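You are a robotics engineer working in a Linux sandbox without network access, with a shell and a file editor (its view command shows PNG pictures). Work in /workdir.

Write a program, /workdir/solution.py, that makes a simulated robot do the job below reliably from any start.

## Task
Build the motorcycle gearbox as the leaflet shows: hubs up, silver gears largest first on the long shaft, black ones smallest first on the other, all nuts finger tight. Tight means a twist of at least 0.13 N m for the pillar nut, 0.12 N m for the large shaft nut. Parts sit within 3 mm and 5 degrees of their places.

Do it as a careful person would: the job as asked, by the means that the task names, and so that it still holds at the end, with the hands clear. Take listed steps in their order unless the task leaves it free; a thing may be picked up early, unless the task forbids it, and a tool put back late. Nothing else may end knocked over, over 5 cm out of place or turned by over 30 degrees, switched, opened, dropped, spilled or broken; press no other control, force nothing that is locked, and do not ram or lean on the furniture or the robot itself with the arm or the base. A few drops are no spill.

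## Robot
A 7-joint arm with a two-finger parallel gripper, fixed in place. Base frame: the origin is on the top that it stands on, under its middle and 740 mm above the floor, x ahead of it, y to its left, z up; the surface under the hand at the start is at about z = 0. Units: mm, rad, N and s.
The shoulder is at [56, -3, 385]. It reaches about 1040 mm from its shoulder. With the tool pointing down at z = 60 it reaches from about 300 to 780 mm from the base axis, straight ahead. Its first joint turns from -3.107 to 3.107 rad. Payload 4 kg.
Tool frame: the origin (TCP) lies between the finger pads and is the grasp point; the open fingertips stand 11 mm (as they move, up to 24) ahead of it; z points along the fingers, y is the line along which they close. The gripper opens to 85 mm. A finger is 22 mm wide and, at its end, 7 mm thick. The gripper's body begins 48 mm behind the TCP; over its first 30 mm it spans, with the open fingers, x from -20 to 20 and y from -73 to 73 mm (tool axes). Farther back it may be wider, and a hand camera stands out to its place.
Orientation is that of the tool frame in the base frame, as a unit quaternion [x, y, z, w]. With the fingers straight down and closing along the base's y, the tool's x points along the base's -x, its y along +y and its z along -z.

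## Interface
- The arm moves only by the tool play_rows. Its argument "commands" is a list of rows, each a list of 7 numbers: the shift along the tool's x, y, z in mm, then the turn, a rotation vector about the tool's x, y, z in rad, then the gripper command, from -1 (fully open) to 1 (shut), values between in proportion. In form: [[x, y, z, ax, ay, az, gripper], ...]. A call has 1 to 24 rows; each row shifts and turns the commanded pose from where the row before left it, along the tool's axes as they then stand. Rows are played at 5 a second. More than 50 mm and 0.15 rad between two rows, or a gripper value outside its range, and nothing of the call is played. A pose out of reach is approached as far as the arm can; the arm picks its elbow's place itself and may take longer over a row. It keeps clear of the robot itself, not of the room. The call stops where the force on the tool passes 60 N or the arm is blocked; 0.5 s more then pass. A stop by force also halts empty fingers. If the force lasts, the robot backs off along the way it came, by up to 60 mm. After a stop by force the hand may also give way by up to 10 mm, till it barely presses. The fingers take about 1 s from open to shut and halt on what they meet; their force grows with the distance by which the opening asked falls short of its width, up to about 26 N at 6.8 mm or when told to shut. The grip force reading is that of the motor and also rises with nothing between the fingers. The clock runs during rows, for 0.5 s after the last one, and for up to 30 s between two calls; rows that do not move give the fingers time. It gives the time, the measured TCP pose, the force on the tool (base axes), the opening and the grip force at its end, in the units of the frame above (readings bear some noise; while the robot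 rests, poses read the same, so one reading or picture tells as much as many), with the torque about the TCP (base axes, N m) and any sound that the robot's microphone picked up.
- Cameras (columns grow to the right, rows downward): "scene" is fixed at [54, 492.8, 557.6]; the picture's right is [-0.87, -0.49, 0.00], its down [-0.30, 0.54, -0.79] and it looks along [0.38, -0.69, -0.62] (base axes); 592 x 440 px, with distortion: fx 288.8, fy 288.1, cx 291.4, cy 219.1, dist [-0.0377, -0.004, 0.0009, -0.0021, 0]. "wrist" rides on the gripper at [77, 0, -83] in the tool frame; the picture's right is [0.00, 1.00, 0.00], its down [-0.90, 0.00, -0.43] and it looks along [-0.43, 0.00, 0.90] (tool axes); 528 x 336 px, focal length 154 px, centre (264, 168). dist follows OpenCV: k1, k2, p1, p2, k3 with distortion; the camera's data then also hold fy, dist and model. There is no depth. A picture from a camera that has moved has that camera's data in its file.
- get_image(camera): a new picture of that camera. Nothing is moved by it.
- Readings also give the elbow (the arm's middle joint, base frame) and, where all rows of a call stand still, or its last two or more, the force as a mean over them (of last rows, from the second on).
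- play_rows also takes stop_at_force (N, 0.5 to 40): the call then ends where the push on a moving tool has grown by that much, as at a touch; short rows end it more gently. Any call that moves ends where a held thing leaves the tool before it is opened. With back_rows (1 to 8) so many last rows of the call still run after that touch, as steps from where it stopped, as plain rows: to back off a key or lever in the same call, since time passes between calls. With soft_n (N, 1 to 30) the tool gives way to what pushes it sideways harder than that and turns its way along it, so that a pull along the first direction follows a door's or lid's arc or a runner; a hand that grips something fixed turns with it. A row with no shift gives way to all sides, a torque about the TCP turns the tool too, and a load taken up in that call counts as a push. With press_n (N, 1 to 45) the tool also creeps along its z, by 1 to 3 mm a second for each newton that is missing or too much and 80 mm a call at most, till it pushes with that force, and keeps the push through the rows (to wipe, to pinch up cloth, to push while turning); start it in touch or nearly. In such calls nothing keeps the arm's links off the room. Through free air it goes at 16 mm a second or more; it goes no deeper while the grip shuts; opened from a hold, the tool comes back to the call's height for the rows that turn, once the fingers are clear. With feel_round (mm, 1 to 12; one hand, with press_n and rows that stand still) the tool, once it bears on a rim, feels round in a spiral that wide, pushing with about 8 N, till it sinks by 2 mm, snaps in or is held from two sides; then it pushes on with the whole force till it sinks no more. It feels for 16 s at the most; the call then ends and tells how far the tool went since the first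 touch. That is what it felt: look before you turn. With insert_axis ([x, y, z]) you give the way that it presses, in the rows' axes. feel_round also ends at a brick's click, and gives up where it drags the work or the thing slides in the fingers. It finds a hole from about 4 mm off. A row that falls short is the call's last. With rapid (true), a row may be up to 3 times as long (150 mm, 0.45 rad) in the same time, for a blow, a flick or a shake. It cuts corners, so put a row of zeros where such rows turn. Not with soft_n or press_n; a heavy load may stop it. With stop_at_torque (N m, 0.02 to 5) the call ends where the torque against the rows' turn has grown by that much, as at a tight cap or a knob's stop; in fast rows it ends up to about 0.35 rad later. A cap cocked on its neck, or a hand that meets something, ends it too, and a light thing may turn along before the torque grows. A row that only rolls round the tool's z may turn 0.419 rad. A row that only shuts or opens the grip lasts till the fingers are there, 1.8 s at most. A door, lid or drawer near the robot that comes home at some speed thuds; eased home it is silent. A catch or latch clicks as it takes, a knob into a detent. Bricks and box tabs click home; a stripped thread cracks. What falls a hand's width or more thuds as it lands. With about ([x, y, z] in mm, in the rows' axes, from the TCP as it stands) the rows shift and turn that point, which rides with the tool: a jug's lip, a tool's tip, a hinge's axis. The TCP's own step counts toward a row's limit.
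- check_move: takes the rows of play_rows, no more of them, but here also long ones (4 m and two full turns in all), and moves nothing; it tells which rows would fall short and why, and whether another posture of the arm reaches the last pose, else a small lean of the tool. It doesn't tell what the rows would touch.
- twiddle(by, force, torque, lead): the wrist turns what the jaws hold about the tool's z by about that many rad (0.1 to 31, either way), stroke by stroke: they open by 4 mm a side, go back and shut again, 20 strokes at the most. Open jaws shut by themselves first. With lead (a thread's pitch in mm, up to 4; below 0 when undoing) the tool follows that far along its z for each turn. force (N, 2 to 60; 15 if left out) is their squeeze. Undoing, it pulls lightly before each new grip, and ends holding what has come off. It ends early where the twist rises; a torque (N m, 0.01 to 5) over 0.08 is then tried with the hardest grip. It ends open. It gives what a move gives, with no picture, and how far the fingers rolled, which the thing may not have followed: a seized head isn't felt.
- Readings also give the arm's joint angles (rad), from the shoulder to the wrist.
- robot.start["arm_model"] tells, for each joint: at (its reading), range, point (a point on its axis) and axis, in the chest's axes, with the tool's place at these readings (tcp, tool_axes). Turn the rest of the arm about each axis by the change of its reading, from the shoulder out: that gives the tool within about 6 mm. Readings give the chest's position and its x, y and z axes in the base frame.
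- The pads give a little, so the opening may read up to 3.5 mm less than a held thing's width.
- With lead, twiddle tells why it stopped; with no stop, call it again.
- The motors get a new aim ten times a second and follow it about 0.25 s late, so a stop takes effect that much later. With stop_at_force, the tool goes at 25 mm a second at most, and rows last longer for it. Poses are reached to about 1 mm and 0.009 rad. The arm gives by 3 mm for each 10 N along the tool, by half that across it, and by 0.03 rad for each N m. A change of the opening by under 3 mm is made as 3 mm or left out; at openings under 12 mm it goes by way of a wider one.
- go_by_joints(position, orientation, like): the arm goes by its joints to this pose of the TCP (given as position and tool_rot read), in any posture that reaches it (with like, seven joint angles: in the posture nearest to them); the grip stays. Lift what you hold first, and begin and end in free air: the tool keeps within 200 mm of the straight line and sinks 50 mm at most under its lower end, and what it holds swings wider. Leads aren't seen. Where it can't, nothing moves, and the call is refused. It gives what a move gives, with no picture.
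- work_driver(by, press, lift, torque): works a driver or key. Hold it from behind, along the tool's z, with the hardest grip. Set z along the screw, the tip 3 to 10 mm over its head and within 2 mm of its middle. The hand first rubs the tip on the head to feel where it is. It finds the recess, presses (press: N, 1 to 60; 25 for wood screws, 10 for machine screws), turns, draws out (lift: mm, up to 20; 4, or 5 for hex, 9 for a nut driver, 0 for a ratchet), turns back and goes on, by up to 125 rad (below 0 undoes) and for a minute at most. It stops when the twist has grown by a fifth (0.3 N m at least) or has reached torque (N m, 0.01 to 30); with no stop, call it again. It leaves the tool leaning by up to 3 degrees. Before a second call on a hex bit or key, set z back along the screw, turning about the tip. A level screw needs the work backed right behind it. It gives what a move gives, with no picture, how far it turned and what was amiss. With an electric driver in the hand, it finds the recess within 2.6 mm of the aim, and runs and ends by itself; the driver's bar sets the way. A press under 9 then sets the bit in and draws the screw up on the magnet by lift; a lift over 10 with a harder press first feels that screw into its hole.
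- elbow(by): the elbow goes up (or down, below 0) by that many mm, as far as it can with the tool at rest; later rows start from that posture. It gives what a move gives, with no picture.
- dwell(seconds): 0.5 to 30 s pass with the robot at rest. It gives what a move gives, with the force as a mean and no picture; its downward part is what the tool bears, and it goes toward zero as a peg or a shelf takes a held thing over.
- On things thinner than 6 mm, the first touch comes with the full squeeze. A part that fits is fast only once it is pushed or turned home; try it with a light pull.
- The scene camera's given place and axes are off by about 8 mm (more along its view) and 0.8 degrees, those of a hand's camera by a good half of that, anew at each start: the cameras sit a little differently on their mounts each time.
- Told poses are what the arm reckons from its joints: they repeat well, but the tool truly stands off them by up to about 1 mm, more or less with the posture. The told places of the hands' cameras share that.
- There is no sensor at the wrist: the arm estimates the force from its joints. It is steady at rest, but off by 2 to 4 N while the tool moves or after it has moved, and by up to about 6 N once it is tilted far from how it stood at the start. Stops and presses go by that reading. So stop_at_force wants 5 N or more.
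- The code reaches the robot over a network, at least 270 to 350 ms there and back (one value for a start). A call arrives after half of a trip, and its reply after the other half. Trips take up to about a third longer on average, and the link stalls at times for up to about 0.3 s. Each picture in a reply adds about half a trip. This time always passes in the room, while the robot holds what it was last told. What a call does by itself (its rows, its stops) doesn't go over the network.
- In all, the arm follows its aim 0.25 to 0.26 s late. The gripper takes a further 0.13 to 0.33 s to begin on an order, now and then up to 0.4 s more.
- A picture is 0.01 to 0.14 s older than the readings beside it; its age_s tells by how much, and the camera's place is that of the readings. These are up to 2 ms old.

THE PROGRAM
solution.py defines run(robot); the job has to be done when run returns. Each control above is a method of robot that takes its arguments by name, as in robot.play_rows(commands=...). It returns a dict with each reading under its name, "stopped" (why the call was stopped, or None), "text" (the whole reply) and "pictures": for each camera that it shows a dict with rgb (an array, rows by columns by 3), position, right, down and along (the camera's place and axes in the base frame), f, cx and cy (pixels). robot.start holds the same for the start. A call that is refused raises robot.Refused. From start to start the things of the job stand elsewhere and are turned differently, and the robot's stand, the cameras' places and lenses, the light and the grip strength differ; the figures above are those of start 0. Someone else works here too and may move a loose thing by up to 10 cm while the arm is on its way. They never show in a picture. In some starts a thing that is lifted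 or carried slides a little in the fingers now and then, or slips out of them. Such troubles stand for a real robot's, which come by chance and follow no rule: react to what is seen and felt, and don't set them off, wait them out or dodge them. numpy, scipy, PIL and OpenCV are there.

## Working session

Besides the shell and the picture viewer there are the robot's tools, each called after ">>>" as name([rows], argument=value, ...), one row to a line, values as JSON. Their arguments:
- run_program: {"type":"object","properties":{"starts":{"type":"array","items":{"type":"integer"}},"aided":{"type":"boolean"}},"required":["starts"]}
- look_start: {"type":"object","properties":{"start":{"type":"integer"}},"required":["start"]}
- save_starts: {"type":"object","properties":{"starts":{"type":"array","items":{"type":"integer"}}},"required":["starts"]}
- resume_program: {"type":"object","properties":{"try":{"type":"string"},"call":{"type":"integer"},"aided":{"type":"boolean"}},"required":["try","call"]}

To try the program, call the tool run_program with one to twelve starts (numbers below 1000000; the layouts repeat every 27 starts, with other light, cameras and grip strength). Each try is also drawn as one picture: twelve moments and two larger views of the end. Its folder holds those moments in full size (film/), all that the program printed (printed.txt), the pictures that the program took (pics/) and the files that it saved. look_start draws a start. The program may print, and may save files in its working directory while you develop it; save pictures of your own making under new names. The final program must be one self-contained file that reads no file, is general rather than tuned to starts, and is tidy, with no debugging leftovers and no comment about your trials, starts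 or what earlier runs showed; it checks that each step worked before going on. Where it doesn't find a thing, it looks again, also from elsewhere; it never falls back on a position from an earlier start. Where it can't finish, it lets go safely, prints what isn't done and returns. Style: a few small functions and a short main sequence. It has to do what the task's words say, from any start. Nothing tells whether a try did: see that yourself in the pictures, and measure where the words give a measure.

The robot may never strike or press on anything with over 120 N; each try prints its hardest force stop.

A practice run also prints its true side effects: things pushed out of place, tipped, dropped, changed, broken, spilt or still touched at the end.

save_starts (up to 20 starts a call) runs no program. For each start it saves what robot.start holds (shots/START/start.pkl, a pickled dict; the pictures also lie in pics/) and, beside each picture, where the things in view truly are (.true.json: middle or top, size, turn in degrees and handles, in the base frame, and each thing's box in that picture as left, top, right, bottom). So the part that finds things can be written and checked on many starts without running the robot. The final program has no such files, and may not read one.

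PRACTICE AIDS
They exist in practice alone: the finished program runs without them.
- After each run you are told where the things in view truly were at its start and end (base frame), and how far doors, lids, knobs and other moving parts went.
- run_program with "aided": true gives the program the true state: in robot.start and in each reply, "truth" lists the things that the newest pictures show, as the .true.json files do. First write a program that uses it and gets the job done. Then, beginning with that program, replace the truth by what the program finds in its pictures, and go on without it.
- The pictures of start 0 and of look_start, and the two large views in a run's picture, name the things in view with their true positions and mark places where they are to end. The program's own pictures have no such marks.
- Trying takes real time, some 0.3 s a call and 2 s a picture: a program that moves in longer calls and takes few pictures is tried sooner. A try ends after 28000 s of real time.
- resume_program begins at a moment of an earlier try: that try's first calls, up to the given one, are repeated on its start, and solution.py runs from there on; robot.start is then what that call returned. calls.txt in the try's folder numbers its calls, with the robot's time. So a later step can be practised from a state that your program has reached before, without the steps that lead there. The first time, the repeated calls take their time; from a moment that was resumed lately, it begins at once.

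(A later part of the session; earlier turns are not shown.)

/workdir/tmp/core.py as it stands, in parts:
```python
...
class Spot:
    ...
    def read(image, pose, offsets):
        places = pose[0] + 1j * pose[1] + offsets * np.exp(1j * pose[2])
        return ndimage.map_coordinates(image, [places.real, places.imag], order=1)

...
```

>>> run_program(starts=[324,325,326,327,328,329,330,331,332,333,334,335])

```text
start 324: the program ran to its end; ended at 1379 s after 584 calls; force stops 0; side effects: none; picture: runs/032_start324/film.png
truly, at the start (base frame, mm): largest silver gear middle [699.0, -286.0, 9.0], turned 57.0 degrees; smallest black gear middle [549.0, -52.0, 9.0], turned 83.0 degrees; large silver gear middle [598.0, -228.0, 9.0], turned 105.0 degrees; small black gear middle [330.0, 30.0, 9.0], turned -36.0 degrees; small silver gear middle [763.0, -445.0, 9.0], turned 126.0 degrees; large black gear middle [419.0, 256.0, 9.0], turned -178.0 degrees; smallest silver gear middle [774.0, -338.0, 9.0], turned -135.0 degrees; largest black gear middle [265.0, -187.0, 9.0], turned -143.0 degrees; pillar sleeve middle [448.0, 147.0, 38.0], turned -106.0 degrees; red shaft bearing middle [602.0, 1.0, 5.0], turned -146.0 degrees; pillar sleeve middle [498.0, 130.0, 38.0], turned -178.0 degrees; red shaft bearing middle [605.0, -126.0, 5.0], turned 41.0 degrees; bearing bridge middle [487.0, 72.0, 6.0], turned 178.0 degrees; front sprocket middle [844.0, -225.0, 8.0], turned 110.0 degrees; pillar nut middle [217.0, 320.0, 6.0], turned 98.0 degrees; pillar nut middle [628.0, -443.0, 6.0], turned 143.0 degrees
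truly, at the end (base frame, mm): largest silver gear middle [475.0, -121.0, 32.0], turned 56.0 degrees; smallest black gear middle [445.0, -91.0, 32.0], turned 77.0 degrees; large silver gear middle [474.0, -121.0, 50.0], turned 115.0 degrees; small black gear middle [445.0, -91.0, 50.0], turned -91.0 degrees; small silver gear middle [475.0, -121.0, 68.0], turned 117.0 degrees; large black gear middle [445.0, -91.0, 68.0], turned 75.0 degrees; largest black gear middle [445.0, -92.0, 86.0], turned -110.0 degrees; pillar sleeve middle [410.0, -56.0, 58.0], turned -106.0 degrees; red shaft bearing middle [445.0, -91.0, 104.0], turned -89.0 degrees; bearing bridge middle [459.0, -106.0, 102.0], turned 135.0 degrees; front sprocket middle [474.0, -121.0, 117.0], turned 105.0 degrees; pillar nut middle [410.0, -57.0, 113.0], turned -66.0 degrees; pillar nut middle [509.0, -156.0, 113.0], turned 135.0 degrees; large shaft nut middle [474.0, -121.0, 131.0], turned 76.0 degrees; leaflet middle [699.0, 134.0, 133.0], turned -46.0 degrees
The gearbox is built.

start 325: the program ran to its end; ended at 1610 s after 640 calls; force stops 0; side effects: none; picture: runs/032_start325/film.png
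truly, at the start (base frame, mm): largest silver gear middle [324.0, -270.0, 9.0], turned -103.0 degrees; smallest black gear middle [360.0, -159.0, 9.0], turned 23.0 degrees; large silver gear middle [163.0, -307.0, 9.0], turned 89.0 degrees; small black gear middle [755.0, 52.0, 9.0], turned -89.0 degrees; small silver gear middle [-6.0, -164.0, 9.0], turned -69.0 degrees; large black gear middle [469.0, 40.0, 9.0], turned 115.0 degrees; smallest silver gear middle [88.0, -376.0, 9.0], turned -122.0 degrees; largest black gear middle [191.0, 126.0, 9.0], turned 127.0 degrees; pillar sleeve middle [584.0, 194.0, 38.0], turned 64.0 degrees; red shaft bearing middle [434.0, -52.0, 5.0], turned -91.0 degrees; pillar sleeve middle [514.0, 200.0, 38.0], turned 147.0 degrees; red shaft bearing middle [106.0, -237.0, 5.0], turned -74.0 degrees; bearing bridge middle [608.0, 258.0, 6.0], turned -69.0 degrees; front sprocket middle [313.0, -498.0, 8.0], turned 40.0 degrees; pillar nut middle [797.0, 176.0, 6.0], turned -102.0 degrees; pillar nut middle [248.0, -232.0, 6.0], turned 104.0 degrees
truly, at the end (base frame, mm): largest silver gear middle [303.0, -50.0, 32.0], turned -16.0 degrees; large silver gear middle [303.0, -50.0, 50.0], turned 158.0 degrees; pillar sleeve middle [268.0, -85.0, 58.0], turned 132.0 degrees; red shaft bearing middle [333.0, -21.0, 104.0], turned 4.0 degrees; bearing bridge middle [318.0, -35.0, 102.0], turned -135.0 degrees; front sprocket middle [303.0, -50.0, 117.0], turned -99.0 degrees; pillar nut middle [368.0, 14.0, 113.0], turned 6.0 degrees; pillar nut middle [269.0, -85.0, 113.0], turned -171.0 degrees; large shaft nut middle [303.0, -50.0, 131.0], turned -165.0 degrees; leaflet middle [560.0, -280.0, 133.0], turned -133.0 degrees
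The gearbox is built.

start 326: the program ran to its end; ended at 1750 s after 779 calls; force stops 0; side effects: none; picture: runs/032_start326/film.png
truly, at the start (base frame, mm): largest silver gear middle [482.0, 41.0, 9.0], turned 36.0 degrees; smallest black gear middle [322.0, 496.0, 9.0], turned -139.0 degrees; large silver gear middle [369.0, 277.0, 9.0], turned -11.0 degrees; small black gear middle [134.0, 514.0, 9.0], turned 0.0 degrees; small silver gear middle [270.0, -47.0, 9.0], turned 173.0 degrees; large black gear middle [264.0, 554.0, 9.0], turned -86.0 degrees; smallest silver gear middle [379.0, -39.0, 9.0], turned -66.0 degrees; largest black gear middle [50.0, 428.0, 9.0], turned -125.0 degrees; pillar sleeve middle [260.0, 634.0, 38.0], turned -92.0 degrees; red shaft bearing middle [394.0, 378.0, 5.0], turned 147.0 degrees; pillar sleeve middle [116.0, 572.0, 38.0], turned 175.0 degrees; red shaft bearing middle [208.0, 86.0, 5.0], turned -16.0 degrees; bearing bridge middle [489.0, 655.0, 6.0], turned -79.0 degrees; front sprocket middle [392.0, 147.0, 8.0], turned -150.0 degrees; pillar nut middle [390.0, 484.0, 6.0], turned 114.0 degrees; large shaft nut middle [275.0, -127.0, 6.0], turned -134.0 degrees
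truly, at the end (base frame, mm): largest silver gear middle [250.0, 279.0, 32.0], turned -180.0 degrees; large silver gear middle [250.0, 279.0, 50.0], turned 9.0 degrees; pillar sleeve middle [250.0, 230.0, 58.0], turned 145.0 degrees; red shaft bearing middle [250.0, 321.0, 104.0], turned 18.0 degrees; bearing bridge middle [250.0, 300.0, 102.0], turned -90.0 degrees; front sprocket middle [250.0, 279.0, 117.0], turned -140.0 degrees; pillar nut middle [250.0, 230.0, 113.0], turned 74.0 degrees; pillar nut middle [250.0, 370.0, 113.0], turned 147.0 degrees; large shaft nut middle [250.0, 279.0, 131.0], turned 51.0 degrees; leaflet middle [574.0, 334.0, 133.0], turned -90.0 degrees
The gearbox is built.

start 327: the program ran to its end; ended at 1464 s after 591 calls; force stops 0; side effects: none; picture: runs/032_start327/film.png
truly, at the start (base frame, mm): largest silver gear middle [613.0, 255.0, 9.0], turned -120.0 degrees; smallest black gear middle [176.0, 360.0, 9.0], turned -140.0 degrees; large silver gear middle [411.0, 84.0, 9.0], turned -164.0 degrees; small black gear middle [314.0, 376.0, 9.0], turned 4.0 degrees; small silver gear middle [492.0, 295.0, 9.0], turned 124.0 degrees; large black gear middle [-11.0, 441.0, 9.0], turned 3.0 degrees; smallest silver gear middle [709.0, 290.0, 9.0], turned 8.0 degrees; largest black gear middle [229.0, 86.0, 9.0], turned 97.0 degrees; pillar sleeve middle [244.0, 301.0, 44.0], turned 23.0 degrees; red shaft bearing middle [688.0, 487.0, 5.0], turned -93.0 degrees; pillar sleeve middle [-166.0, 330.0, 38.0], turned -82.0 degrees; red shaft bearing middle [651.0, 334.0, 5.0], turned 20.0 degrees; bearing bridge middle [28.0, 286.0, 6.0], turned 91.0 degrees; front sprocket middle [575.0,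 518.0, 8.0], turned -24.0 degrees; pillar nut middle [111.0, 287.0, 6.0], turned -20.0 degrees; pillar nut middle [551.0, 403.0, 6.0], turned 67.0 degrees
truly, at the end (base frame, mm): largest silver gear middle [321.0, 250.0, 32.0], turned 144.0 degrees; large silver gear middle [321.0, 250.0, 50.0], turned -140.0 degrees; small silver gear middle [321.0, 250.0, 68.0], turned 139.0 degrees; pillar sleeve middle [370.0, 250.0, 58.0], turned -52.0 degrees; red shaft bearing middle [279.0, 250.0, 104.0], turned -91.0 degrees; pillar sleeve middle [230.0, 250.0, 58.0], turned -167.0 degrees; bearing bridge middle [300.0, 250.0, 102.0], turned 0.0 degrees; front sprocket middle [321.0, 250.0, 117.0], turned 99.0 degrees; pillar nut middle [370.0, 250.0, 113.0], turned -6.0 degrees; pillar nut middle [230.0, 250.0, 113.0], turned 64.0 degrees; large shaft nut middle [321.0, 250.0, 131.0], turned 48.0 degrees; leaflet middle [273.0, 572.0, 133.0], turned 7.0 degrees
The gearbox is built.

start 328: the program ran to its end; ended at 1731 s after 709 calls; force stops 0; side effects: none; picture: runs/032_start328/film.png
truly, at the start (base frame, mm): largest silver gear middle [298.0, -302.0, 9.0], turned -55.0 degrees; smallest black gear middle [171.0, 13.0, 9.0], turned 88.0 degrees; large silver gear middle [162.0, -216.0, 9.0], turned 42.0 degrees; small black gear middle [790.0, 210.0, 9.0], turned 123.0 degrees; small silver gear middle [306.0, -466.0, 9.0], turned -30.0 degrees; large black gear middle [452.0, -84.0, 9.0], turned 42.0 degrees; smallest silver gear middle [333.0, -201.0, 9.0], turned -160.0 degrees; largest black gear middle [445.0, 150.0, 9.0], turned 5.0 degrees; pillar sleeve middle [513.0, 188.0, 38.0], turned -169.0 degrees;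 red shaft bearing middle [152.0, -401.0, 5.0], turned -76.0 degrees; pillar sleeve middle [576.0, 198.0, 38.0], turned -36.0 degrees; red shaft bearing middle [148.0, -478.0, 5.0], turned 111.0 degrees; bearing bridge middle [269.0, 156.0, 6.0], turned 134.0 degrees; front sprocket middle [-2.0, -360.0, 8.0], turned -61.0 degrees; pillar nut middle [682.0, 60.0, 6.0], turned 126.0 degrees; pillar nut middle [279.0, -227.0, 6.0], turned -109.0 degrees
truly, at the end (base frame, mm): largest silver gear middle [268.0, -86.0, 32.0], turned 142.0 degrees; smallest black gear middle [298.0, -56.0, 32.0], turned 116.0 degrees; large silver gear middle [268.0, -85.0, 50.0], turned 127.0 degrees; small black gear middle [298.0, -55.0, 50.0], turned -8.0 degrees; small silver gear middle [268.0, -86.0, 68.0], turned -139.0 degrees; large black gear middle [297.0, -56.0, 68.0], turned 97.0 degrees; largest black gear middle [298.0, -56.0, 86.0], turned -136.0 degrees; pillar sleeve middle [233.0, -120.0, 58.0], turned 177.0 degrees; pillar sleeve middle [332.0, -21.0, 58.0], turned -35.0 degrees; red shaft bearing middle [298.0, -56.0, 104.0], turned -178.0 degrees; bearing bridge middle [283.0, -70.0, 102.0], turned -135.0 degrees; front sprocket middle [268.0, -85.0, 117.0], turned 122.0 degrees; pillar nut middle [332.0, -21.0, 113.0], turned 3.0 degrees; pillar nut middle [233.0, -120.0, 113.0], turned 26.0 degrees; large shaft nut middle [268.0, -85.0, 131.0], turned -166.0 degrees; leaflet middle [532.0, -296.0, 133.0], turned -137.0 degrees
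The gearbox is built.

start 329: the program ran to its end; ended at 1610 s after 751 calls; force stops 0; side effects: none; picture: runs/032_start329/film.png
truly, at the start (base frame, mm): largest silver gear middle [298.0, 78.0, 9.0], turned -155.0 degrees; smallest black gear middle [272.0, 820.0, 9.0], turned 139.0 degrees; large silver gear middle [391.0, 430.0, 9.0], turned -6.0 degrees; small black gear middle [63.0, 462.0, 9.0], turned -145.0 degrees; small silver gear middle [399.0, 313.0, 9.0], turned -90.0 degrees; large black gear middle [179.0, 740.0, 9.0], turned -23.0 degrees; smallest silver gear middle [281.0, 193.0, 9.0], turned -31.0 degrees; largest black gear middle [272.0, 656.0, 9.0], turned 125.0 degrees; pillar sleeve middle [208.0, 582.0, 38.0], turned -30.0 degrees; red shaft bearing middle [359.0, -40.0, 5.0], turned -137.0 degrees; pillar sleeve middle [395.0, 669.0, 38.0], turned -25.0 degrees; red shaft bearing middle [410.0, 131.0, 5.0], turned -99.0 degrees; bearing bridge middle [475.0, 667.0, 6.0], turned 81.0 degrees; front sprocket middle [398.0, 41.0, 8.0], turned -5.0 degrees; pillar nut middle [272.0, 556.0, 6.0], turned -175.0 degrees; pillar nut middle [366.0, 223.0, 6.0], turned 88.0 degrees
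truly, at the end (base frame, mm): largest silver gear middle [250.0, 379.0, 32.0], turned -107.0 degrees; large silver gear middle [250.0, 379.0, 50.0], turned 7.0 degrees; small silver gear middle [250.0, 379.0, 68.0], turned -74.0 degrees; largest black gear middle [250.0, 421.0, 86.0], turned 117.0 degrees; pillar sleeve middle [250.0, 470.0, 58.0], turned -30.0 degrees; red shaft bearing middle [250.0, 421.0, 104.0], turned -66.0 degrees; bearing bridge middle [250.0, 400.0, 102.0], turned 90.0 degrees; front sprocket middle [250.0, 379.0, 117.0], turned 45.0 degrees; pillar nut middle [250.0, 470.0, 113.0], turned 165.0 degrees; pillar nut middle [250.0, 330.0, 113.0], turned 74.0 degrees; large shaft nut middle [250.0, 379.0, 131.0], turned 89.0 degrees; leaflet middle [591.0, 331.0, 133.0], turned -93.0 degrees
The gearbox is built.

start 330: the program ran to its end; ended at 2056 s after 985 calls; force stops 0; side effects: none; picture: runs/032_start330/film.png
truly, at the start (base frame, mm): largest silver gear middle [373.0, -263.0, 9.0], turned 0.0 degrees; smallest black gear middle [441.0, 305.0, 9.0], turned 159.0 degrees; large silver gear middle [352.0, 29.0, 9.0], turned 165.0 degrees; small black gear middle [246.0, 444.0, 9.0], turned -86.0 degrees; small silver gear middle [243.0, -97.0, 9.0], turned -174.0 degrees; large black gear middle [443.0, 518.0, 9.0], turned 150.0 degrees; smallest silver gear middle [201.0, -311.0, 9.0], turned -157.0 degrees; largest black gear middle [204.0, 304.0, 9.0], turned -123.0 degrees; pillar sleeve middle [139.0, 415.0, 38.0], turned 144.0 degrees; red shaft bearing middle [357.0, 123.0, 5.0], turned -118.0 degrees; pillar sleeve middle [376.0, 583.0, 38.0], turned -17.0 degrees; red shaft bearing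 middle [332.0, -360.0, 5.0], turned 101.0 degrees; bearing bridge middle [317.0, 319.0, 6.0], turned -75.0 degrees; front sprocket middle [486.0, -180.0, 8.0], turned -5.0 degrees; pillar nut middle [419.0, -57.0, 6.0], turned 65.0 degrees; large shaft nut middle [6.0, -201.0, 6.0], turned -46.0 degrees
truly, at the end (base frame, mm): largest silver gear middle [250.0, 79.0, 32.0], turned 58.0 degrees; large silver gear middle [250.0, 79.0, 50.0], turned -135.0 degrees; small silver gear middle [250.0, 79.0, 68.0], turned -88.0 degrees; largest black gear middle [250.0, 121.0, 86.0], turned -118.0 degrees; pillar sleeve middle [250.0, 170.0, 58.0], turned 133.0 degrees; pillar sleeve middle [249.0, 30.0, 58.0], turned -96.0 degrees; red shaft bearing middle [250.0, 121.0, 104.0], turned 67.0 degrees; bearing bridge middle [250.0, 100.0, 102.0], turned -90.0 degrees; front sprocket middle [250.0, 79.0, 117.0], turned -105.0 degrees; pillar nut middle [250.0, 170.0, 113.0], turned 33.0 degrees; pillar nut middle [250.0, 30.0, 113.0], turned -154.0 degrees; large shaft nut middle [250.0, 79.0, 131.0], turned 118.0 degrees; leaflet middle [583.0, 110.0, 133.0], turned -92.0 degrees
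The gearbox is built.

start 331: the program ran to its end; ended at 1670 s after 727 calls; force stops 0; side effects: none; picture: runs/032_start331/film.png
truly, at the start (base frame, mm): largest silver gear middle [307.0, -245.0, 9.0], turned -16.0 degrees; smallest black gear middle [284.0, 82.0, 9.0], turned 152.0 degrees; large silver gear middle [149.0, -154.0, 9.0], turned 48.0 degrees; small black gear middle [386.0, -87.0, 9.0], turned 65.0 degrees; small silver gear middle [352.0, -165.0, 9.0], turned -124.0 degrees; large black gear middle [335.0, 173.0, 9.0], turned 131.0 degrees; smallest silver gear middle [179.0, -299.0, 9.0], turned -84.0 degrees; largest black gear middle [554.0, 122.0, 9.0], turned 55.0 degrees; pillar sleeve middle [682.0, 29.0, 9.0], turned 73.0 degrees; red shaft bearing middle [456.0, -118.0, 5.0], turned -108.0 degrees; pillar sleeve middle [357.0, 115.0, 38.0], turned 49.0 degrees; red shaft bearing middle [59.0, -251.0, 5.0], turned -9.0 degrees; bearing bridge middle [579.0, 2.0, 6.0], turned -131.0 degrees; front sprocket middle [228.0, -392.0, 8.0], turned -44.0 degrees; pillar nut middle [433.0, 79.0, 6.0], turned 50.0 degrees; pillar nut middle [102.0, -446.0, 6.0], turned 79.0 degrees
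truly, at the end (base frame, mm): largest silver gear middle [303.0, -50.0, 32.0], turned 37.0 degrees; large silver gear middle [303.0, -50.0, 50.0], turned 120.0 degrees; small silver gear middle [303.0, -50.0, 68.0], turned -90.0 degrees; pillar sleeve middle [367.0, 14.0, 58.0], turned 60.0 degrees; red shaft bearing middle [333.0, -21.0, 104.0], turned -120.0 degrees; pillar sleeve middle [268.0, -85.0, 58.0], turned 49.0 degrees; bearing bridge middle [318.0, -36.0, 102.0], turned -135.0 degrees; front sprocket middle [304.0, -50.0, 117.0], turned 9.0 degrees; pillar nut middle [269.0, -85.0, 113.0], turned 106.0 degrees; pillar nut middle [368.0, 14.0, 113.0], turned 91.0 degrees; large shaft nut middle [303.0, -50.0, 131.0], turned -165.0 degrees; leaflet middle [553.0, -275.0, 133.0], turned -133.0 degrees
The gearbox is built.

start 332: the program ran to its end; ended at 1484 s after 593 calls; force stops 0; side effects: none; picture: runs/032_start332/film.png
truly, at the start (base frame, mm): largest silver gear middle [41.0, -250.0, 9.0], turned -113.0 degrees; smallest black gear middle [506.0, 311.0, 9.0], turned 144.0 degrees; large silver gear middle [450.0, 85.0, 9.0], turned -127.0 degrees; small black gear middle [365.0, 305.0, 9.0], turned -163.0 degrees; small silver gear middle [413.0, -103.0, 9.0], turned -104.0 degrees; large black gear middle [762.0, 262.0, 9.0], turned -106.0 degrees; smallest silver gear middle [171.0, -319.0, 9.0], turned 85.0 degrees; largest black gear middle [274.0, 198.0, 9.0], turned -43.0 degrees; pillar sleeve middle [598.0, 14.0, 38.0], turned 25.0 degrees; red shaft bearing middle [493.0, -122.0, 5.0], turned -165.0 degrees; pillar sleeve middle [349.0, 122.0, 38.0], turned -162.0 degrees; red shaft bearing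 middle [340.0, -403.0, 5.0], turned 54.0 degrees; bearing bridge middle [784.0, 109.0, 6.0], turned 33.0 degrees; front sprocket middle [147.0, -182.0, 8.0], turned 175.0 degrees; pillar nut middle [535.0, 82.0, 6.0], turned 28.0 degrees; pillar nut middle [386.0, -170.0, 6.0], turned 134.0 degrees
truly, at the end (base frame, mm): largest silver gear middle [303.0, -50.0, 32.0], turned -1.0 degrees; large silver gear middle [303.0, -50.0, 50.0], turned -140.0 degrees; small silver gear middle [303.0, -50.0, 68.0], turned -83.0 degrees; pillar sleeve middle [268.0, -85.0, 58.0], turned -178.0 degrees; red shaft bearing middle [333.0, -20.0, 104.0], turned -24.0 degrees; bearing bridge middle [319.0, -35.0, 102.0], turned -135.0 degrees; front sprocket middle [304.0, -50.0, 117.0], turned -136.0 degrees; pillar nut middle [368.0, 14.0, 113.0], turned 7.0 degrees; pillar nut middle [269.0, -85.0, 113.0], turned -144.0 degrees; large shaft nut middle [303.0, -50.0, 131.0], turned -106.0 degrees; leaflet middle [575.0, -242.0, 133.0], turned -133.0 degrees
The gearbox is built.

start 333: the program ran to its end; ended at 1517 s after 581 calls; force stops 0; side effects: none; picture: runs/032_start333/film.png
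truly, at the start (base frame, mm): largest silver gear middle [739.0, 40.0, 9.0], turned 21.0 degrees; smallest black gear middle [154.0, 143.0, 9.0], turned -43.0 degrees; large silver gear middle [375.0, 195.0, 9.0], turned 111.0 degrees; small black gear middle [248.0, 231.0, 9.0], turned 44.0 degrees; small silver gear middle [493.0, -23.0, 9.0], turned -131.0 degrees; large black gear middle [139.0, 227.0, 9.0], turned -140.0 degrees; smallest silver gear middle [496.0, -150.0, 9.0], turned 141.0 degrees; largest black gear middle [-5.0, 422.0, 9.0], turned 136.0 degrees; pillar sleeve middle [42.0, 276.0, 38.0], turned 59.0 degrees; red shaft bearing middle [505.0, 87.0, 5.0], turned 176.0 degrees; pillar sleeve middle [211.0, 342.0, 38.0], turned 65.0 degrees; red shaft bearing middle [541.0, -108.0, 5.0], turned 130.0 degrees; bearing bridge middle [235.0, 380.0, 6.0], turned 134.0 degrees; front sprocket middle [711.0, -94.0, 8.0], turned 13.0 degrees; pillar nut middle [359.0, 273.0, 6.0], turned -53.0 degrees; pillar nut middle [556.0, -242.0, 6.0], turned 91.0 degrees
truly, at the end (base frame, mm): largest silver gear middle [333.0, 21.0, 32.0], turned 111.0 degrees; smallest black gear middle [303.0, 50.0, 32.0], turned 63.0 degrees; large silver gear middle [333.0, 21.0, 50.0], turned 145.0 degrees; small black gear middle [304.0, 50.0, 50.0], turned -49.0 degrees; large black gear middle [304.0, 50.0, 68.0], turned -69.0 degrees; largest black gear middle [304.0, 50.0, 86.0], turned 7.0 degrees; pillar sleeve middle [269.0, 85.0, 58.0], turned -47.0 degrees; red shaft bearing middle [304.0, 50.0, 104.0], turned 144.0 degrees; bearing bridge middle [319.0, 35.0, 102.0], turned 135.0 degrees; front sprocket middle [333.0, 20.0, 117.0], turned 17.0 degrees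; pillar nut middle [368.0, -14.0, 113.0], turned 27.0 degrees; pillar nut middle [269.0, 85.0, 113.0], turned -3.0 degrees; large shaft nut middle [333.0, 21.0, 131.0], turned 96.0 degrees; leaflet middle [515.0, 297.0, 133.0], turned -44.0 degrees
The gearbox is built.

start 334: the program ran to its end; ended at 1994 s after 896 calls; force stops 0; side effects: none; picture: runs/032_start334/film.png
truly, at the start (base frame, mm): largest silver gear middle [180.0, -224.0, 9.0], turned -133.0 degrees; smallest black gear middle [348.0, 139.0, 9.0], turned 65.0 degrees; large silver gear middle [308.0, -32.0, 9.0], turned 102.0 degrees; small black gear middle [534.0, 461.0, 9.0], turned 88.0 degrees; small silver gear middle [433.0, 144.0, 9.0], turned -108.0 degrees; large black gear middle [84.0, 482.0, 9.0], turned -90.0 degrees; smallest silver gear middle [403.0, -314.0, 9.0], turned 22.0 degrees; largest black gear middle [230.0, 524.0, 9.0], turned -132.0 degrees; pillar sleeve middle [421.0, 421.0, 50.0], turned 98.0 degrees; red shaft bearing middle [436.0, 2.0, 5.0], turned -124.0 degrees; pillar sleeve middle [485.0, 417.0, 10.0], turned 77.0 degrees; red shaft bearing middle [410.0, -113.0, 5.0], turned -79.0 degrees; bearing bridge middle [377.0, 369.0, 6.0], turned -137.0 degrees; front sprocket middle [316.0, -161.0, 8.0], turned -55.0 degrees; pillar nut middle [392.0, 222.0, 6.0], turned 172.0 degrees; pillar nut middle [208.0, -316.0, 6.0], turned -53.0 degrees
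truly, at the end (base frame, mm): largest silver gear middle [250.0, 129.0, 32.0], turned -16.0 degrees; large silver gear middle [250.0, 129.0, 50.0], turned 163.0 degrees; small silver gear middle [250.0, 129.0, 68.0], turned -145.0 degrees; pillar sleeve middle [250.0, 80.0, 58.0], turned 83.0 degrees; red shaft bearing middle [250.0, 171.0, 104.0], turned 20.0 degrees; bearing bridge middle [250.0, 150.0, 102.0], turned 90.0 degrees; front sprocket middle [250.0, 129.0, 117.0], turned -71.0 degrees; pillar nut middle [250.0, 80.0, 113.0], turned 9.0 degrees; pillar nut middle [250.0, 220.0, 113.0], turned 30.0 degrees; large shaft nut middle [250.0, 129.0, 131.0], turned -15.0 degrees; leaflet middle [590.0, 42.0, 133.0], turned -90.0 degrees
The gearbox is built.

start 335: the program ran to its end; ended at 1553 s after 701 calls; force stops 0; side effects: none; picture: runs/032_start335/film.png
truly, at the start (base frame, mm): largest silver gear middle [761.0, -182.0, 9.0], turned -31.0 degrees; smallest black gear middle [584.0, 37.0, 9.0], turned -48.0 degrees; large silver gear middle [588.0, -512.0, 9.0], turned -121.0 degrees; small black gear middle [642.0, -15.0, 9.0], turned 40.0 degrees; small silver gear middle [895.0, -247.0, 9.0], turned -137.0 degrees; large black gear middle [293.0, 106.0, 9.0], turned 120.0 degrees; smallest silver gear middle [722.0, -302.0, 9.0], turned -8.0 degrees; largest black gear middle [409.0, 51.0, 9.0], turned -129.0 degrees; pillar sleeve middle [216.0, 231.0, 38.0], turned -153.0 degrees; red shaft bearing middle [577.0, -53.0, 5.0], turned -127.0 degrees; pillar sleeve middle [231.0, -62.0, 38.0], turned 74.0 degrees; red shaft bearing middle [553.0, -422.0, 5.0], turned 162.0 degrees; bearing bridge middle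 [351.0, 378.0, 6.0], turned -41.0 degrees; front sprocket middle [565.0, -261.0, 8.0], turned 163.0 degrees; pillar nut middle [405.0, -229.0, 6.0], turned 84.0 degrees; large shaft nut middle [812.0, -243.0, 6.0], turned 105.0 degrees
truly, at the end (base frame, mm): largest silver gear middle [474.0, -121.0, 32.0], turned -29.0 degrees; large silver gear middle [474.0, -121.0, 50.0], turned -82.0 degrees; pillar sleeve middle [410.0, -57.0, 58.0], turned 132.0 degrees; red shaft bearing middle [445.0, -91.0, 104.0], turned -168.0 degrees; bearing bridge middle [460.0, -106.0, 102.0], turned -45.0 degrees; front sprocket middle [474.0, -121.0, 117.0], turned 174.0 degrees; pillar nut middle [509.0, -156.0, 113.0], turned 74.0 degrees; pillar nut middle [410.0, -57.0, 113.0], turned 139.0 degrees; large shaft nut middle [474.0, -121.0, 131.0], turned 102.0 degrees; leaflet middle [668.0, 164.0, 133.0], turned -45.0 degrees
The gearbox is built.
```

```bash
cd /workdir; for d in runs/032*; do echo == $d $(grep -c refused $d/log.txt); grep -E "TROUBLE|left the|TIGHT|END|robot's body|crack" $d/log.txt | sed -E 's/F=.*q3=[-0-9.]+//' | cut -c1-150 | uniq -c | head -20; done; cat tmp/nuts.py
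```

```text
== runs/032_start324 1
      1    . 149 2r  p=[ 754.1 -330.4  114.4]  stopped in row 2: the held thing left the tool; the commanded pose is now the measured one
      1    TROUBLE the smallest silver gear did not come up
      1  END cpu 55.310270998
== runs/032_start325 3
      1     . 11 21r  p=[238.6  60.3 337.3]  out of reach, approached as far as the arm can: row 18 (row 18: the arm would meet the robot's body; short by 8.0
      1     TROUBLE a move was cut short
      1  END cpu 60.507910017
== runs/032_start326 1
      1     . 224 2r  p=[484.9 641.2  83.4]  stopped in row 2: the held thing left the tool; the commanded pose is now the measured one
      1     TROUBLE the bearing bridge did not come up
      1  END cpu 66.302494395
== runs/032_start327 6
      1  END cpu 54.716703784
== runs/032_start328 0
      1    TROUBLE the fingers missed the large silver gear
      1     . 438 8r {'stop_at_torque': 0.25} p=[ 219.8 -113.   137.8]  stopped in row 8: the held thing left the tool; the commanded pose is now the measured
      1  END cpu 58.668165624
== runs/032_start329 1
      1  END cpu 55.685463532
== runs/032_start330 1
      2    TROUBLE the fingers missed the smallest black gear
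      1      TROUBLE the smallest black gear is no longer where it was
      1  END cpu 73.817251628
== runs/032_start331 0
      1    . 47 2r  p=[ 308.  -244.4  114.8]  stopped in row 2: the held thing left the tool; the commanded pose is now the measured one
      1    TROUBLE the largest silver gear did not come up
      1    . 221 2r  p=[ 455.2 -117.   105.9]  stopped in row 2: the held thing left the tool; the commanded pose is now the measured one
      1    TROUBLE the shaft bearing did not come up
      1    . 260 2r  p=[ 455.5 -158.2  106.2]  stopped in row 2: the held thing left the tool; the commanded pose is now the measured one
      1    TROUBLE the shaft bearing did not come up
      1     . 274 0r  p=[ 422.5 -116.7  136.1]  heard: thud stopped: the held thing left the tool; the commanded pose is now the measured one q=[-0.335, 0.616
      1     TROUBLE a move was cut short
      1  END cpu 62.0863731
== runs/032_start332 2
      1     TIGHT route -8 (68 53) n2 from [ 161.9 -421.2  337. ] h-76l0
      1  END cpu 76.473407777
== runs/032_start333 3
      1     TIGHT route -11 (68 34) n1 from [132.9 418.4 337. ] h115l0
      1     TIGHT route -0 (21 29) n5 from [324.9 270.8 104.2] h3l45
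      1  END cpu 92.862729593
== runs/032_start334 1
      1     . 90 0r  p=[358.9 -36.9 196.2]  heard: thud stopped: the held thing left the tool; the commanded pose is now the measured one q=[-0.12, 0.377, 0.0
      1     TROUBLE a move was cut short
      1    . 176 2r  p=[230.8 524.9 115.3]  stopped in row 2: the held thing left the tool; the commanded pose is now the measured one
      1    TROUBLE the largest black gear did not come up
      1     . 217 0r  p=[445.7 381.2 117.9]  stopped: the held thing left the tool; the commanded pose is now the measured one q=[1.162, 0.89, 0.073, 1.812, 1
      1     TROUBLE a move was cut short
      1    . 250 2r  p=[369.7 361.5 104.9]  stopped in row 2: the held thing left the tool; the commanded pose is now the measured one
      1    TROUBLE the bearing bridge did not come up
      1    . 263 2r  p=[365.8 359.2 104.8]  stopped in row 2: the held thing left the tool; the commanded pose is now the measured one
      1    TROUBLE the bearing bridge did not come up
      1     . 767 0r  p=[370.2 -52.2 153.6]  heard: thud stopped: the held thing left the tool; the commanded pose is now the measured one q=[-0.393, 0.482, -
      1     TROUBLE a move was cut short
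      1  END cpu 75.481709795
== runs/032_start335 3
      1    . 218 2r  p=[350.6 378.3 104.6]  stopped in row 2: the held thing left the tool; the commanded pose is now the measured one
      1    TROUBLE the bearing bridge did not come up
      1    . 264 2r  p=[ 553.4 -423.5  105.7]  stopped in row 2: the held thing left the tool; the commanded pose is now the measured one
      1    TROUBLE the shaft bearing did not come up
      1  END cpu 61.190839118
import sys,re,glob
for f in sorted(sum((glob.glob(f'/workdir/runs/{a}*/log.txt') for a in sys.argv[1:]),[])):
    L=open(f).read().split('\n'); out=[]; cur=[]
    for l in L:
        if 'way_to_screw' in l: out.append('\n  '+l.strip()[15:]+' '); cur=[]
        m=re.match(r' *\. \d+ (\d+)r (\{.*?\})? .* Mz=(\S+) w=(\S+)',l)
        if m: cur.append((m[2],float(m[4]),'stopped' in l))
        m=re.search(r'stroke -> (\S+) (\S+)',l)
        if m:
            i=[k for k,c in enumerate(cur) if c[0] and 'torque' in c[0]][0]
            out.append(f"{cur[i-1][1]:.1f}>{cur[-2][1]:.1f}{'!' if cur[i][2] else ''}/{float(m[2])*100:.0f} "); cur=[]
    print(f.split('/')[-2],''.join(out))
```

```bash
cd /workdir; python - <<'E'
import glob,re
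for f in sorted(glob.glob('runs/03[12]*/log.txt')):
    out=[]
    for blk in open(f).read().split('way_to_screw')[1:]:
        blk=blk.split('DONE')[0]
        s=re.findall(r'stroke -> (\S+) (\S+)',blk); a=[float(x) for x,_ in s]; t=[float(x) for _,x in s]
        out.append(f"{blk.split(chr(10))[0].split()[-2]:>4} n{len(s):2d} {sum(a)/6.283:4.1f}t {' '.join(f'{x:.2f}' for x in t[-3:])}")
    print(f[5:17],' | '.join(out))
E
grep -B8 -A14 " 438 8r" runs/032_start328/log.txt | cut -c1-250;  grep -B3 -A25 "TROUBLE the fingers missed the smallest black" runs/032_start330/log.txt | grep -v "look_at\|withdraw" | sed -E 's/F=.*w=/w=/' | cut -c1-170 | head -70
```

```text
031_start309   l0 n14  6.1t 0.08 0.48 0.30 |   l0 n14  6.1t -0.02 0.40 0.30 |   l0 n13  6.0t 0.07 0.55 0.54
031_start310   l0 n13  6.1t 0.06 0.38 0.42 |   l0 n13  6.0t 0.04 0.26 0.27 |   l0 n14  6.0t 0.03 0.56 0.28
031_start311   l0 n16  6.1t 0.12 0.26 0.50 |   l0 n14  6.1t 0.05 0.26 0.32 |   l0 n16  6.2t -0.18 0.43 0.42
031_start312 l-15 n39  6.3t -0.01 0.19 0.29 |   l0 n16  7.0t 0.03 0.10 0.23 |  l-8 n22  6.6t 0.14 0.42 0.41
031_start313   l0 n14  6.2t 0.18 0.26 0.56 |   l0 n13  6.0t 0.06 0.38 0.28 |   l0 n14  6.0t 0.03 0.43 0.18
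031_start314   l0 n14  6.2t 0.06 0.46 0.42 |   l0 n13  6.0t 0.06 0.31 0.29 |   l0 n13  6.0t 0.06 0.50 0.42
031_start315   l0 n17  6.2t 0.01 0.38 0.21 |   l0 n16  6.4t 0.13 0.50 0.52 |   l0 n14  6.1t 0.02 0.19 0.20
031_start316  l-8 n26  7.3t 0.27 0.16 0.42 |   l0 n15  6.5t 0.25 -0.05 0.27 |   l0 n14  6.1t 0.01 0.53 0.22
031_start317   l0 n15  6.3t 0.01 0.38 0.22 |   l0 n14  6.3t 0.01 0.26 0.37 |   l0 n13  6.0t 0.03 0.60 0.55
031_start319  l-8 n23  6.4t 0.10 0.35 0.45 |   l0 n16  6.2t 0.36 -0.22 0.32 |   l0 n15  6.1t -0.07 0.19 0.71
031_start320   l0 n13  6.1t 0.06 0.49 0.50 |   l0 n14  6.1t 0.01 0.19 0.48 |   l0 n14  6.1t 0.04 0.66 0.62
031_start323 
032_start324   l0 n13  6.5t 0.13 0.39 0.21 |   l0 n15  6.1t 0.18 0.23 0.28 |   l0 n15  6.2t 0.48 -0.11 0.25
032_start325  l-8 n20  6.1t -0.00 0.18 0.27 |   l0 n13  6.0t -0.02 0.30 0.34 |   l0 n14  6.0t 0.10 0.56 0.38
032_start326   l0 n28 11.0t 0.30 0.16 0.20 |   l0 n14  6.6t 0.03 0.26 0.20 |   l0 n14  6.1t 0.05 0.38 0.38
032_start327   l0 n14  6.1t 0.27 0.17 0.19 |   l0 n14  6.6t 0.30 -0.11 0.38 |   l0 n15  6.1t 0.16 0.56 0.48
032_start328 l-15 n39  6.4t 0.30 0.09 0.39 |   l0 n13  6.1t 0.16 0.38 0.40 |  l-8 n24  7.3t 0.02 0.58 0.60
032_start329   l0 n14  6.3t -0.01 0.23 0.62 |   l0 n19  6.2t 0.00 0.30 0.35 |   l0 n14  6.1t 0.02 0.59 0.60
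032_start330 l-15 n39  6.6t 0.20 -0.07 0.26 |   l0 n20  7.5t -0.00 0.11 0.21 | l-15 n39  6.3t 0.43 0.11 0.42
032_start331  l-8 n21  6.5t 0.03 0.40 0.51 |   l0 n16  6.1t 0.02 0.31 0.26 |   l0 n14  6.2t 0.05 0.23 0.58
032_start332  l-8 n21  6.6t 0.04 0.38 0.32 |   l0 n13  6.0t 0.03 0.31 0.30 |   l0 n14  6.1t 0.56 -0.03 0.39
032_start333   l0 n14  6.3t 0.09 0.29 0.47 |  l-8 n21  6.6t 0.12 0.42 0.53 |   l0 n12  5.9t 0.09 0.19 0.20
032_start334 l-15 n43  6.9t 0.00 0.00 0.33 |   l0 n19  7.6t 0.04 0.24 0.21 |  l-8 n25  7.8t 0.12 0.36 0.37
032_start335   l0 n16  6.8t 0.19 0.04 0.22 |   l0 n15  6.5t -0.02 0.18 0.19 |   l0 n14  6.0t 0.05 0.42 0.41
   stroke -> 1.05 0.07
   . 432 9r  p=[ 227.8 -120.3  137. ] F=[-0.4 -1.5 -0.1] Mz=0.04 w=29.2 q3=0.1 
    . 433 1r  p=[ 228.1 -120.1  137.2] F=[-1.  -1.1  0.1] Mz=0.01 w=17.2 q3=0.1 
    . 434 8r {'stop_at_torque': 0.25} p=[ 230.4 -115.7  136.9] F=[7.  8.9 0.5] Mz=0.09 w=17.2 q3=0.1 
    . 435 1r  p=[ 230.5 -115.7  136.9] F=[-0.9 -2.6  0.3] Mz=-0.22 w=29.2 q3=0.1 
   stroke -> 1.05 0.30
   . 436 9r  p=[ 228.  -120.3  137.1] F=[-2.  -0.8  0.4] Mz=-0.07 w=29.2 q3=0.1 
    . 437 1r  p=[ 227.6 -120.2  137. ] F=[-1.9 -1.   1. ] Mz=-0.05 w=17.2 q3=0.1 
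    . 438 8r {'stop_at_torque': 0.25} p=[ 219.8 -113.   137.8] F=[-2.  -1.3  0.8] Mz=-0.19 w=0.0 q3=0.1 stopped in row 8: the held thing left the tool; the commanded pose is now the measured one
    . 439 1r  p=[ 220.1 -112.6  137.8] F=[-3.1 -0.9  0.1] Mz=-0.19 w=0.0 q3=0.2 
    . 440 1r  p=[ 220.1 -112.1  137.9] F=[-2.7 -1.4  0.7] Mz=-0.2 w=0.0 q3=0.1 
    . 441 1r  p=[ 220.4 -111.7  137.9] F=[-2.9 -1.3 -0.1] Mz=-0.19 w=0.0 q3=0.1 
    . 442 1r  p=[ 220.6 -111.4  138. ] F=[-3.2 -2.3  0.3] Mz=-0.1 w=0.0 q3=0.2 
    . 443 1r  p=[ 220.8 -111.1  138. ] F=[-3.6 -1.4  0.4] Mz=-0.13 w=0.0 q3=0.2 
    . 444 1r  p=[ 221.  -110.1  137.7] F=[-3.3 -0.9  0.2] Mz=-0.13 w=0.0 q3=0.1 
    . 445 1r  p=[ 221.2 -109.8  137.7] F=[-3.4 -1.4  1.2] Mz=-0.17 w=0.0 q3=0.2 
    . 446 1r  p=[ 221.5 -109.4  137.6] F=[-5.4 -1.   0.9] Mz=-0.2 w=0.0 q3=0.1 
    . 447 1r  p=[ 221.8 -109.1  137.7] F=[-6.2 -1.3  0.9] Mz=-0.18 w=0.0 q3=0.2 
    . 448 1r  p=[ 221.9 -108.8  137.7] F=[-6.5 -1.2 -0.1] Mz=-0.22 w=0.0 q3=0.2 
    . 449 1r  p=[ 222.4 -108.1  137.6] F=[-5.9 -2.4  0.9] Mz=-0.25 w=0.0 q3=0.1 
    . 450 1r  p=[ 223.1 -107.3  137.7] F=[-4.8 -0.4  0.6] Mz=-0.17 w=0.0 q3=0.2 
    . 451 1r  p=[ 224.9 -106.7  137.7] F=[-4.5 -0.5  0.2] Mz=-0.26 w=0.0 q3=0.1 
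    . 452 1r  p=[ 225.1 -106.6  137.7] F=[-2.3  0.2 -1.3] Mz=-0.25 w=0.0 q3=0.1 
   . 75 2r  p=[   3.4 -207.2   75.4] w=29.5 q3=-0.0 
   . 76 1r {'stop_at_force': 7} p=[   4.6 -202.1   36.5] w=29.5 q3=-0.0 
   . 77 1r  p=[   4.5 -202.1   36.1] w=0.0 q3=-0.0 
   TROUBLE the fingers missed the smallest black gear
  . 78 1r  p=[   4.5 -202.    36. ] w=28.8 q3=-0.0 
  . 79 4r  p=[   5.1 -201.4  195.5] w=28.8 q3=0.0 
 fit smallest black gear@-21 [call 79 t=241 pic 25]
    travel [ -50.1 -256.6  118. ] h45l0 [call 79 t=241 pic 25]
  find -> <smallest black gear [   4.2 -200.9    0. ] y35 s110 n8>
  plan -> (gap 31.8 h290 l-15 z-0.3) (gap 2.5 h420 l-15 z37.0)
  take <smallest black gear [   4.2 -200.9    0. ] y35 s110 n8> smallest black gear (gap 31.8 h290 l-15 z-0.3) [call 81 t=250 pic 26]
   . 82 1r  p=[ -49.6 -256.2  117.7] w=28.8 q3=-0.0 
   travel [  12.2 -222.2  123.8] h-70l-15 [call 82 t=253 pic 26]
   . 85 2r  p=[   7.6 -211.1   75.5] w=28.8 q3=0.1 
   . 86 1r {'stop_at_force': 7} p=[   3.5 -201.5   36.8] w=28.8 q3=0.1 
   . 87 1r  p=[   3.3 -201.5   36.8] w=0.0 q3=0.1 
   TROUBLE the fingers missed the smallest black gear
  . 88 1r  p=[   3.3 -201.4   36.7] w=28.8 q3=0.1 
  . 89 4r  p=[   4.1 -201.1  194.9] w=28.8 q3=-0.0 
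 fit smallest black gear@-21 [call 89 t=271 pic 27]
    travel [  23.4 -276.7  118. ] h105l-0 [call 89 t=271 pic 27]
  find -> <smallest black gear [   8.1 -198.8    0. ] y-74 s158 n10>
  turn_over <smallest black gear [   8.1 -198.8    0. ] y-74 s158 n10> smallest black gear [1.2 1.1 1. ] [call 91 t=280 pic 28]
   plan_shift -> smallest black gear (gap -24.3 h196 l58 z0.3) [ 52. 520.   0.]
   make_room <smallest black gear [   8.1 -198.8    0. ] y-74 s158 n10> smallest black gear [call 91 t=280 pic 28]
    plan_shift -> smallest black gear (gap 10.9 h196 l-15 z-0.3) [ 52. 520.   0.]
    take <smallest black gear [   8.1 -198.8    0. ] y-74 s158 n10> smallest black gear (gap 10.9 h196 l-15 z-0.3) [call 91 t=280 pic 28]
     . 92 1r  p=[  23.1 -276.6  118.1] w=38.2 q3=0.0 
     travel [  -8.  -203.5  115.5] h-164l-15 [call 92 t=283 pic 28]
     TROUBLE the smallest black gear is no longer where it was
  . 95 2r  p=[  -8.3 -203.2  195.4] w=38.2 q3=0.2 
 fit smallest black gear@-21 [call 95 t=293 pic 29]
    travel [381.7 256.2 118. ] h39l0 [call 95 t=293 pic 29]
  find -> <smallest black gear [441.  304.8   0. ] y88 s124 n19>
  plan -> (gap 11.8 h88 l-8 z-0.1) (gap 2.5 h405 l-8 z37.0)
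  take <smallest black gear [441.  304.8   0. ] y88 s124 n19> smallest black gear (gap 11.8 h88 l-8 z-0.1) [call 100 t=308 pic 30]
   . 101 1r  p=[381.4 256.4 117.8] w=29.9 q3=-0.0 
   travel [441.4 316.9 125.2] h88l-8 [call 101 t=312 pic 30]
```

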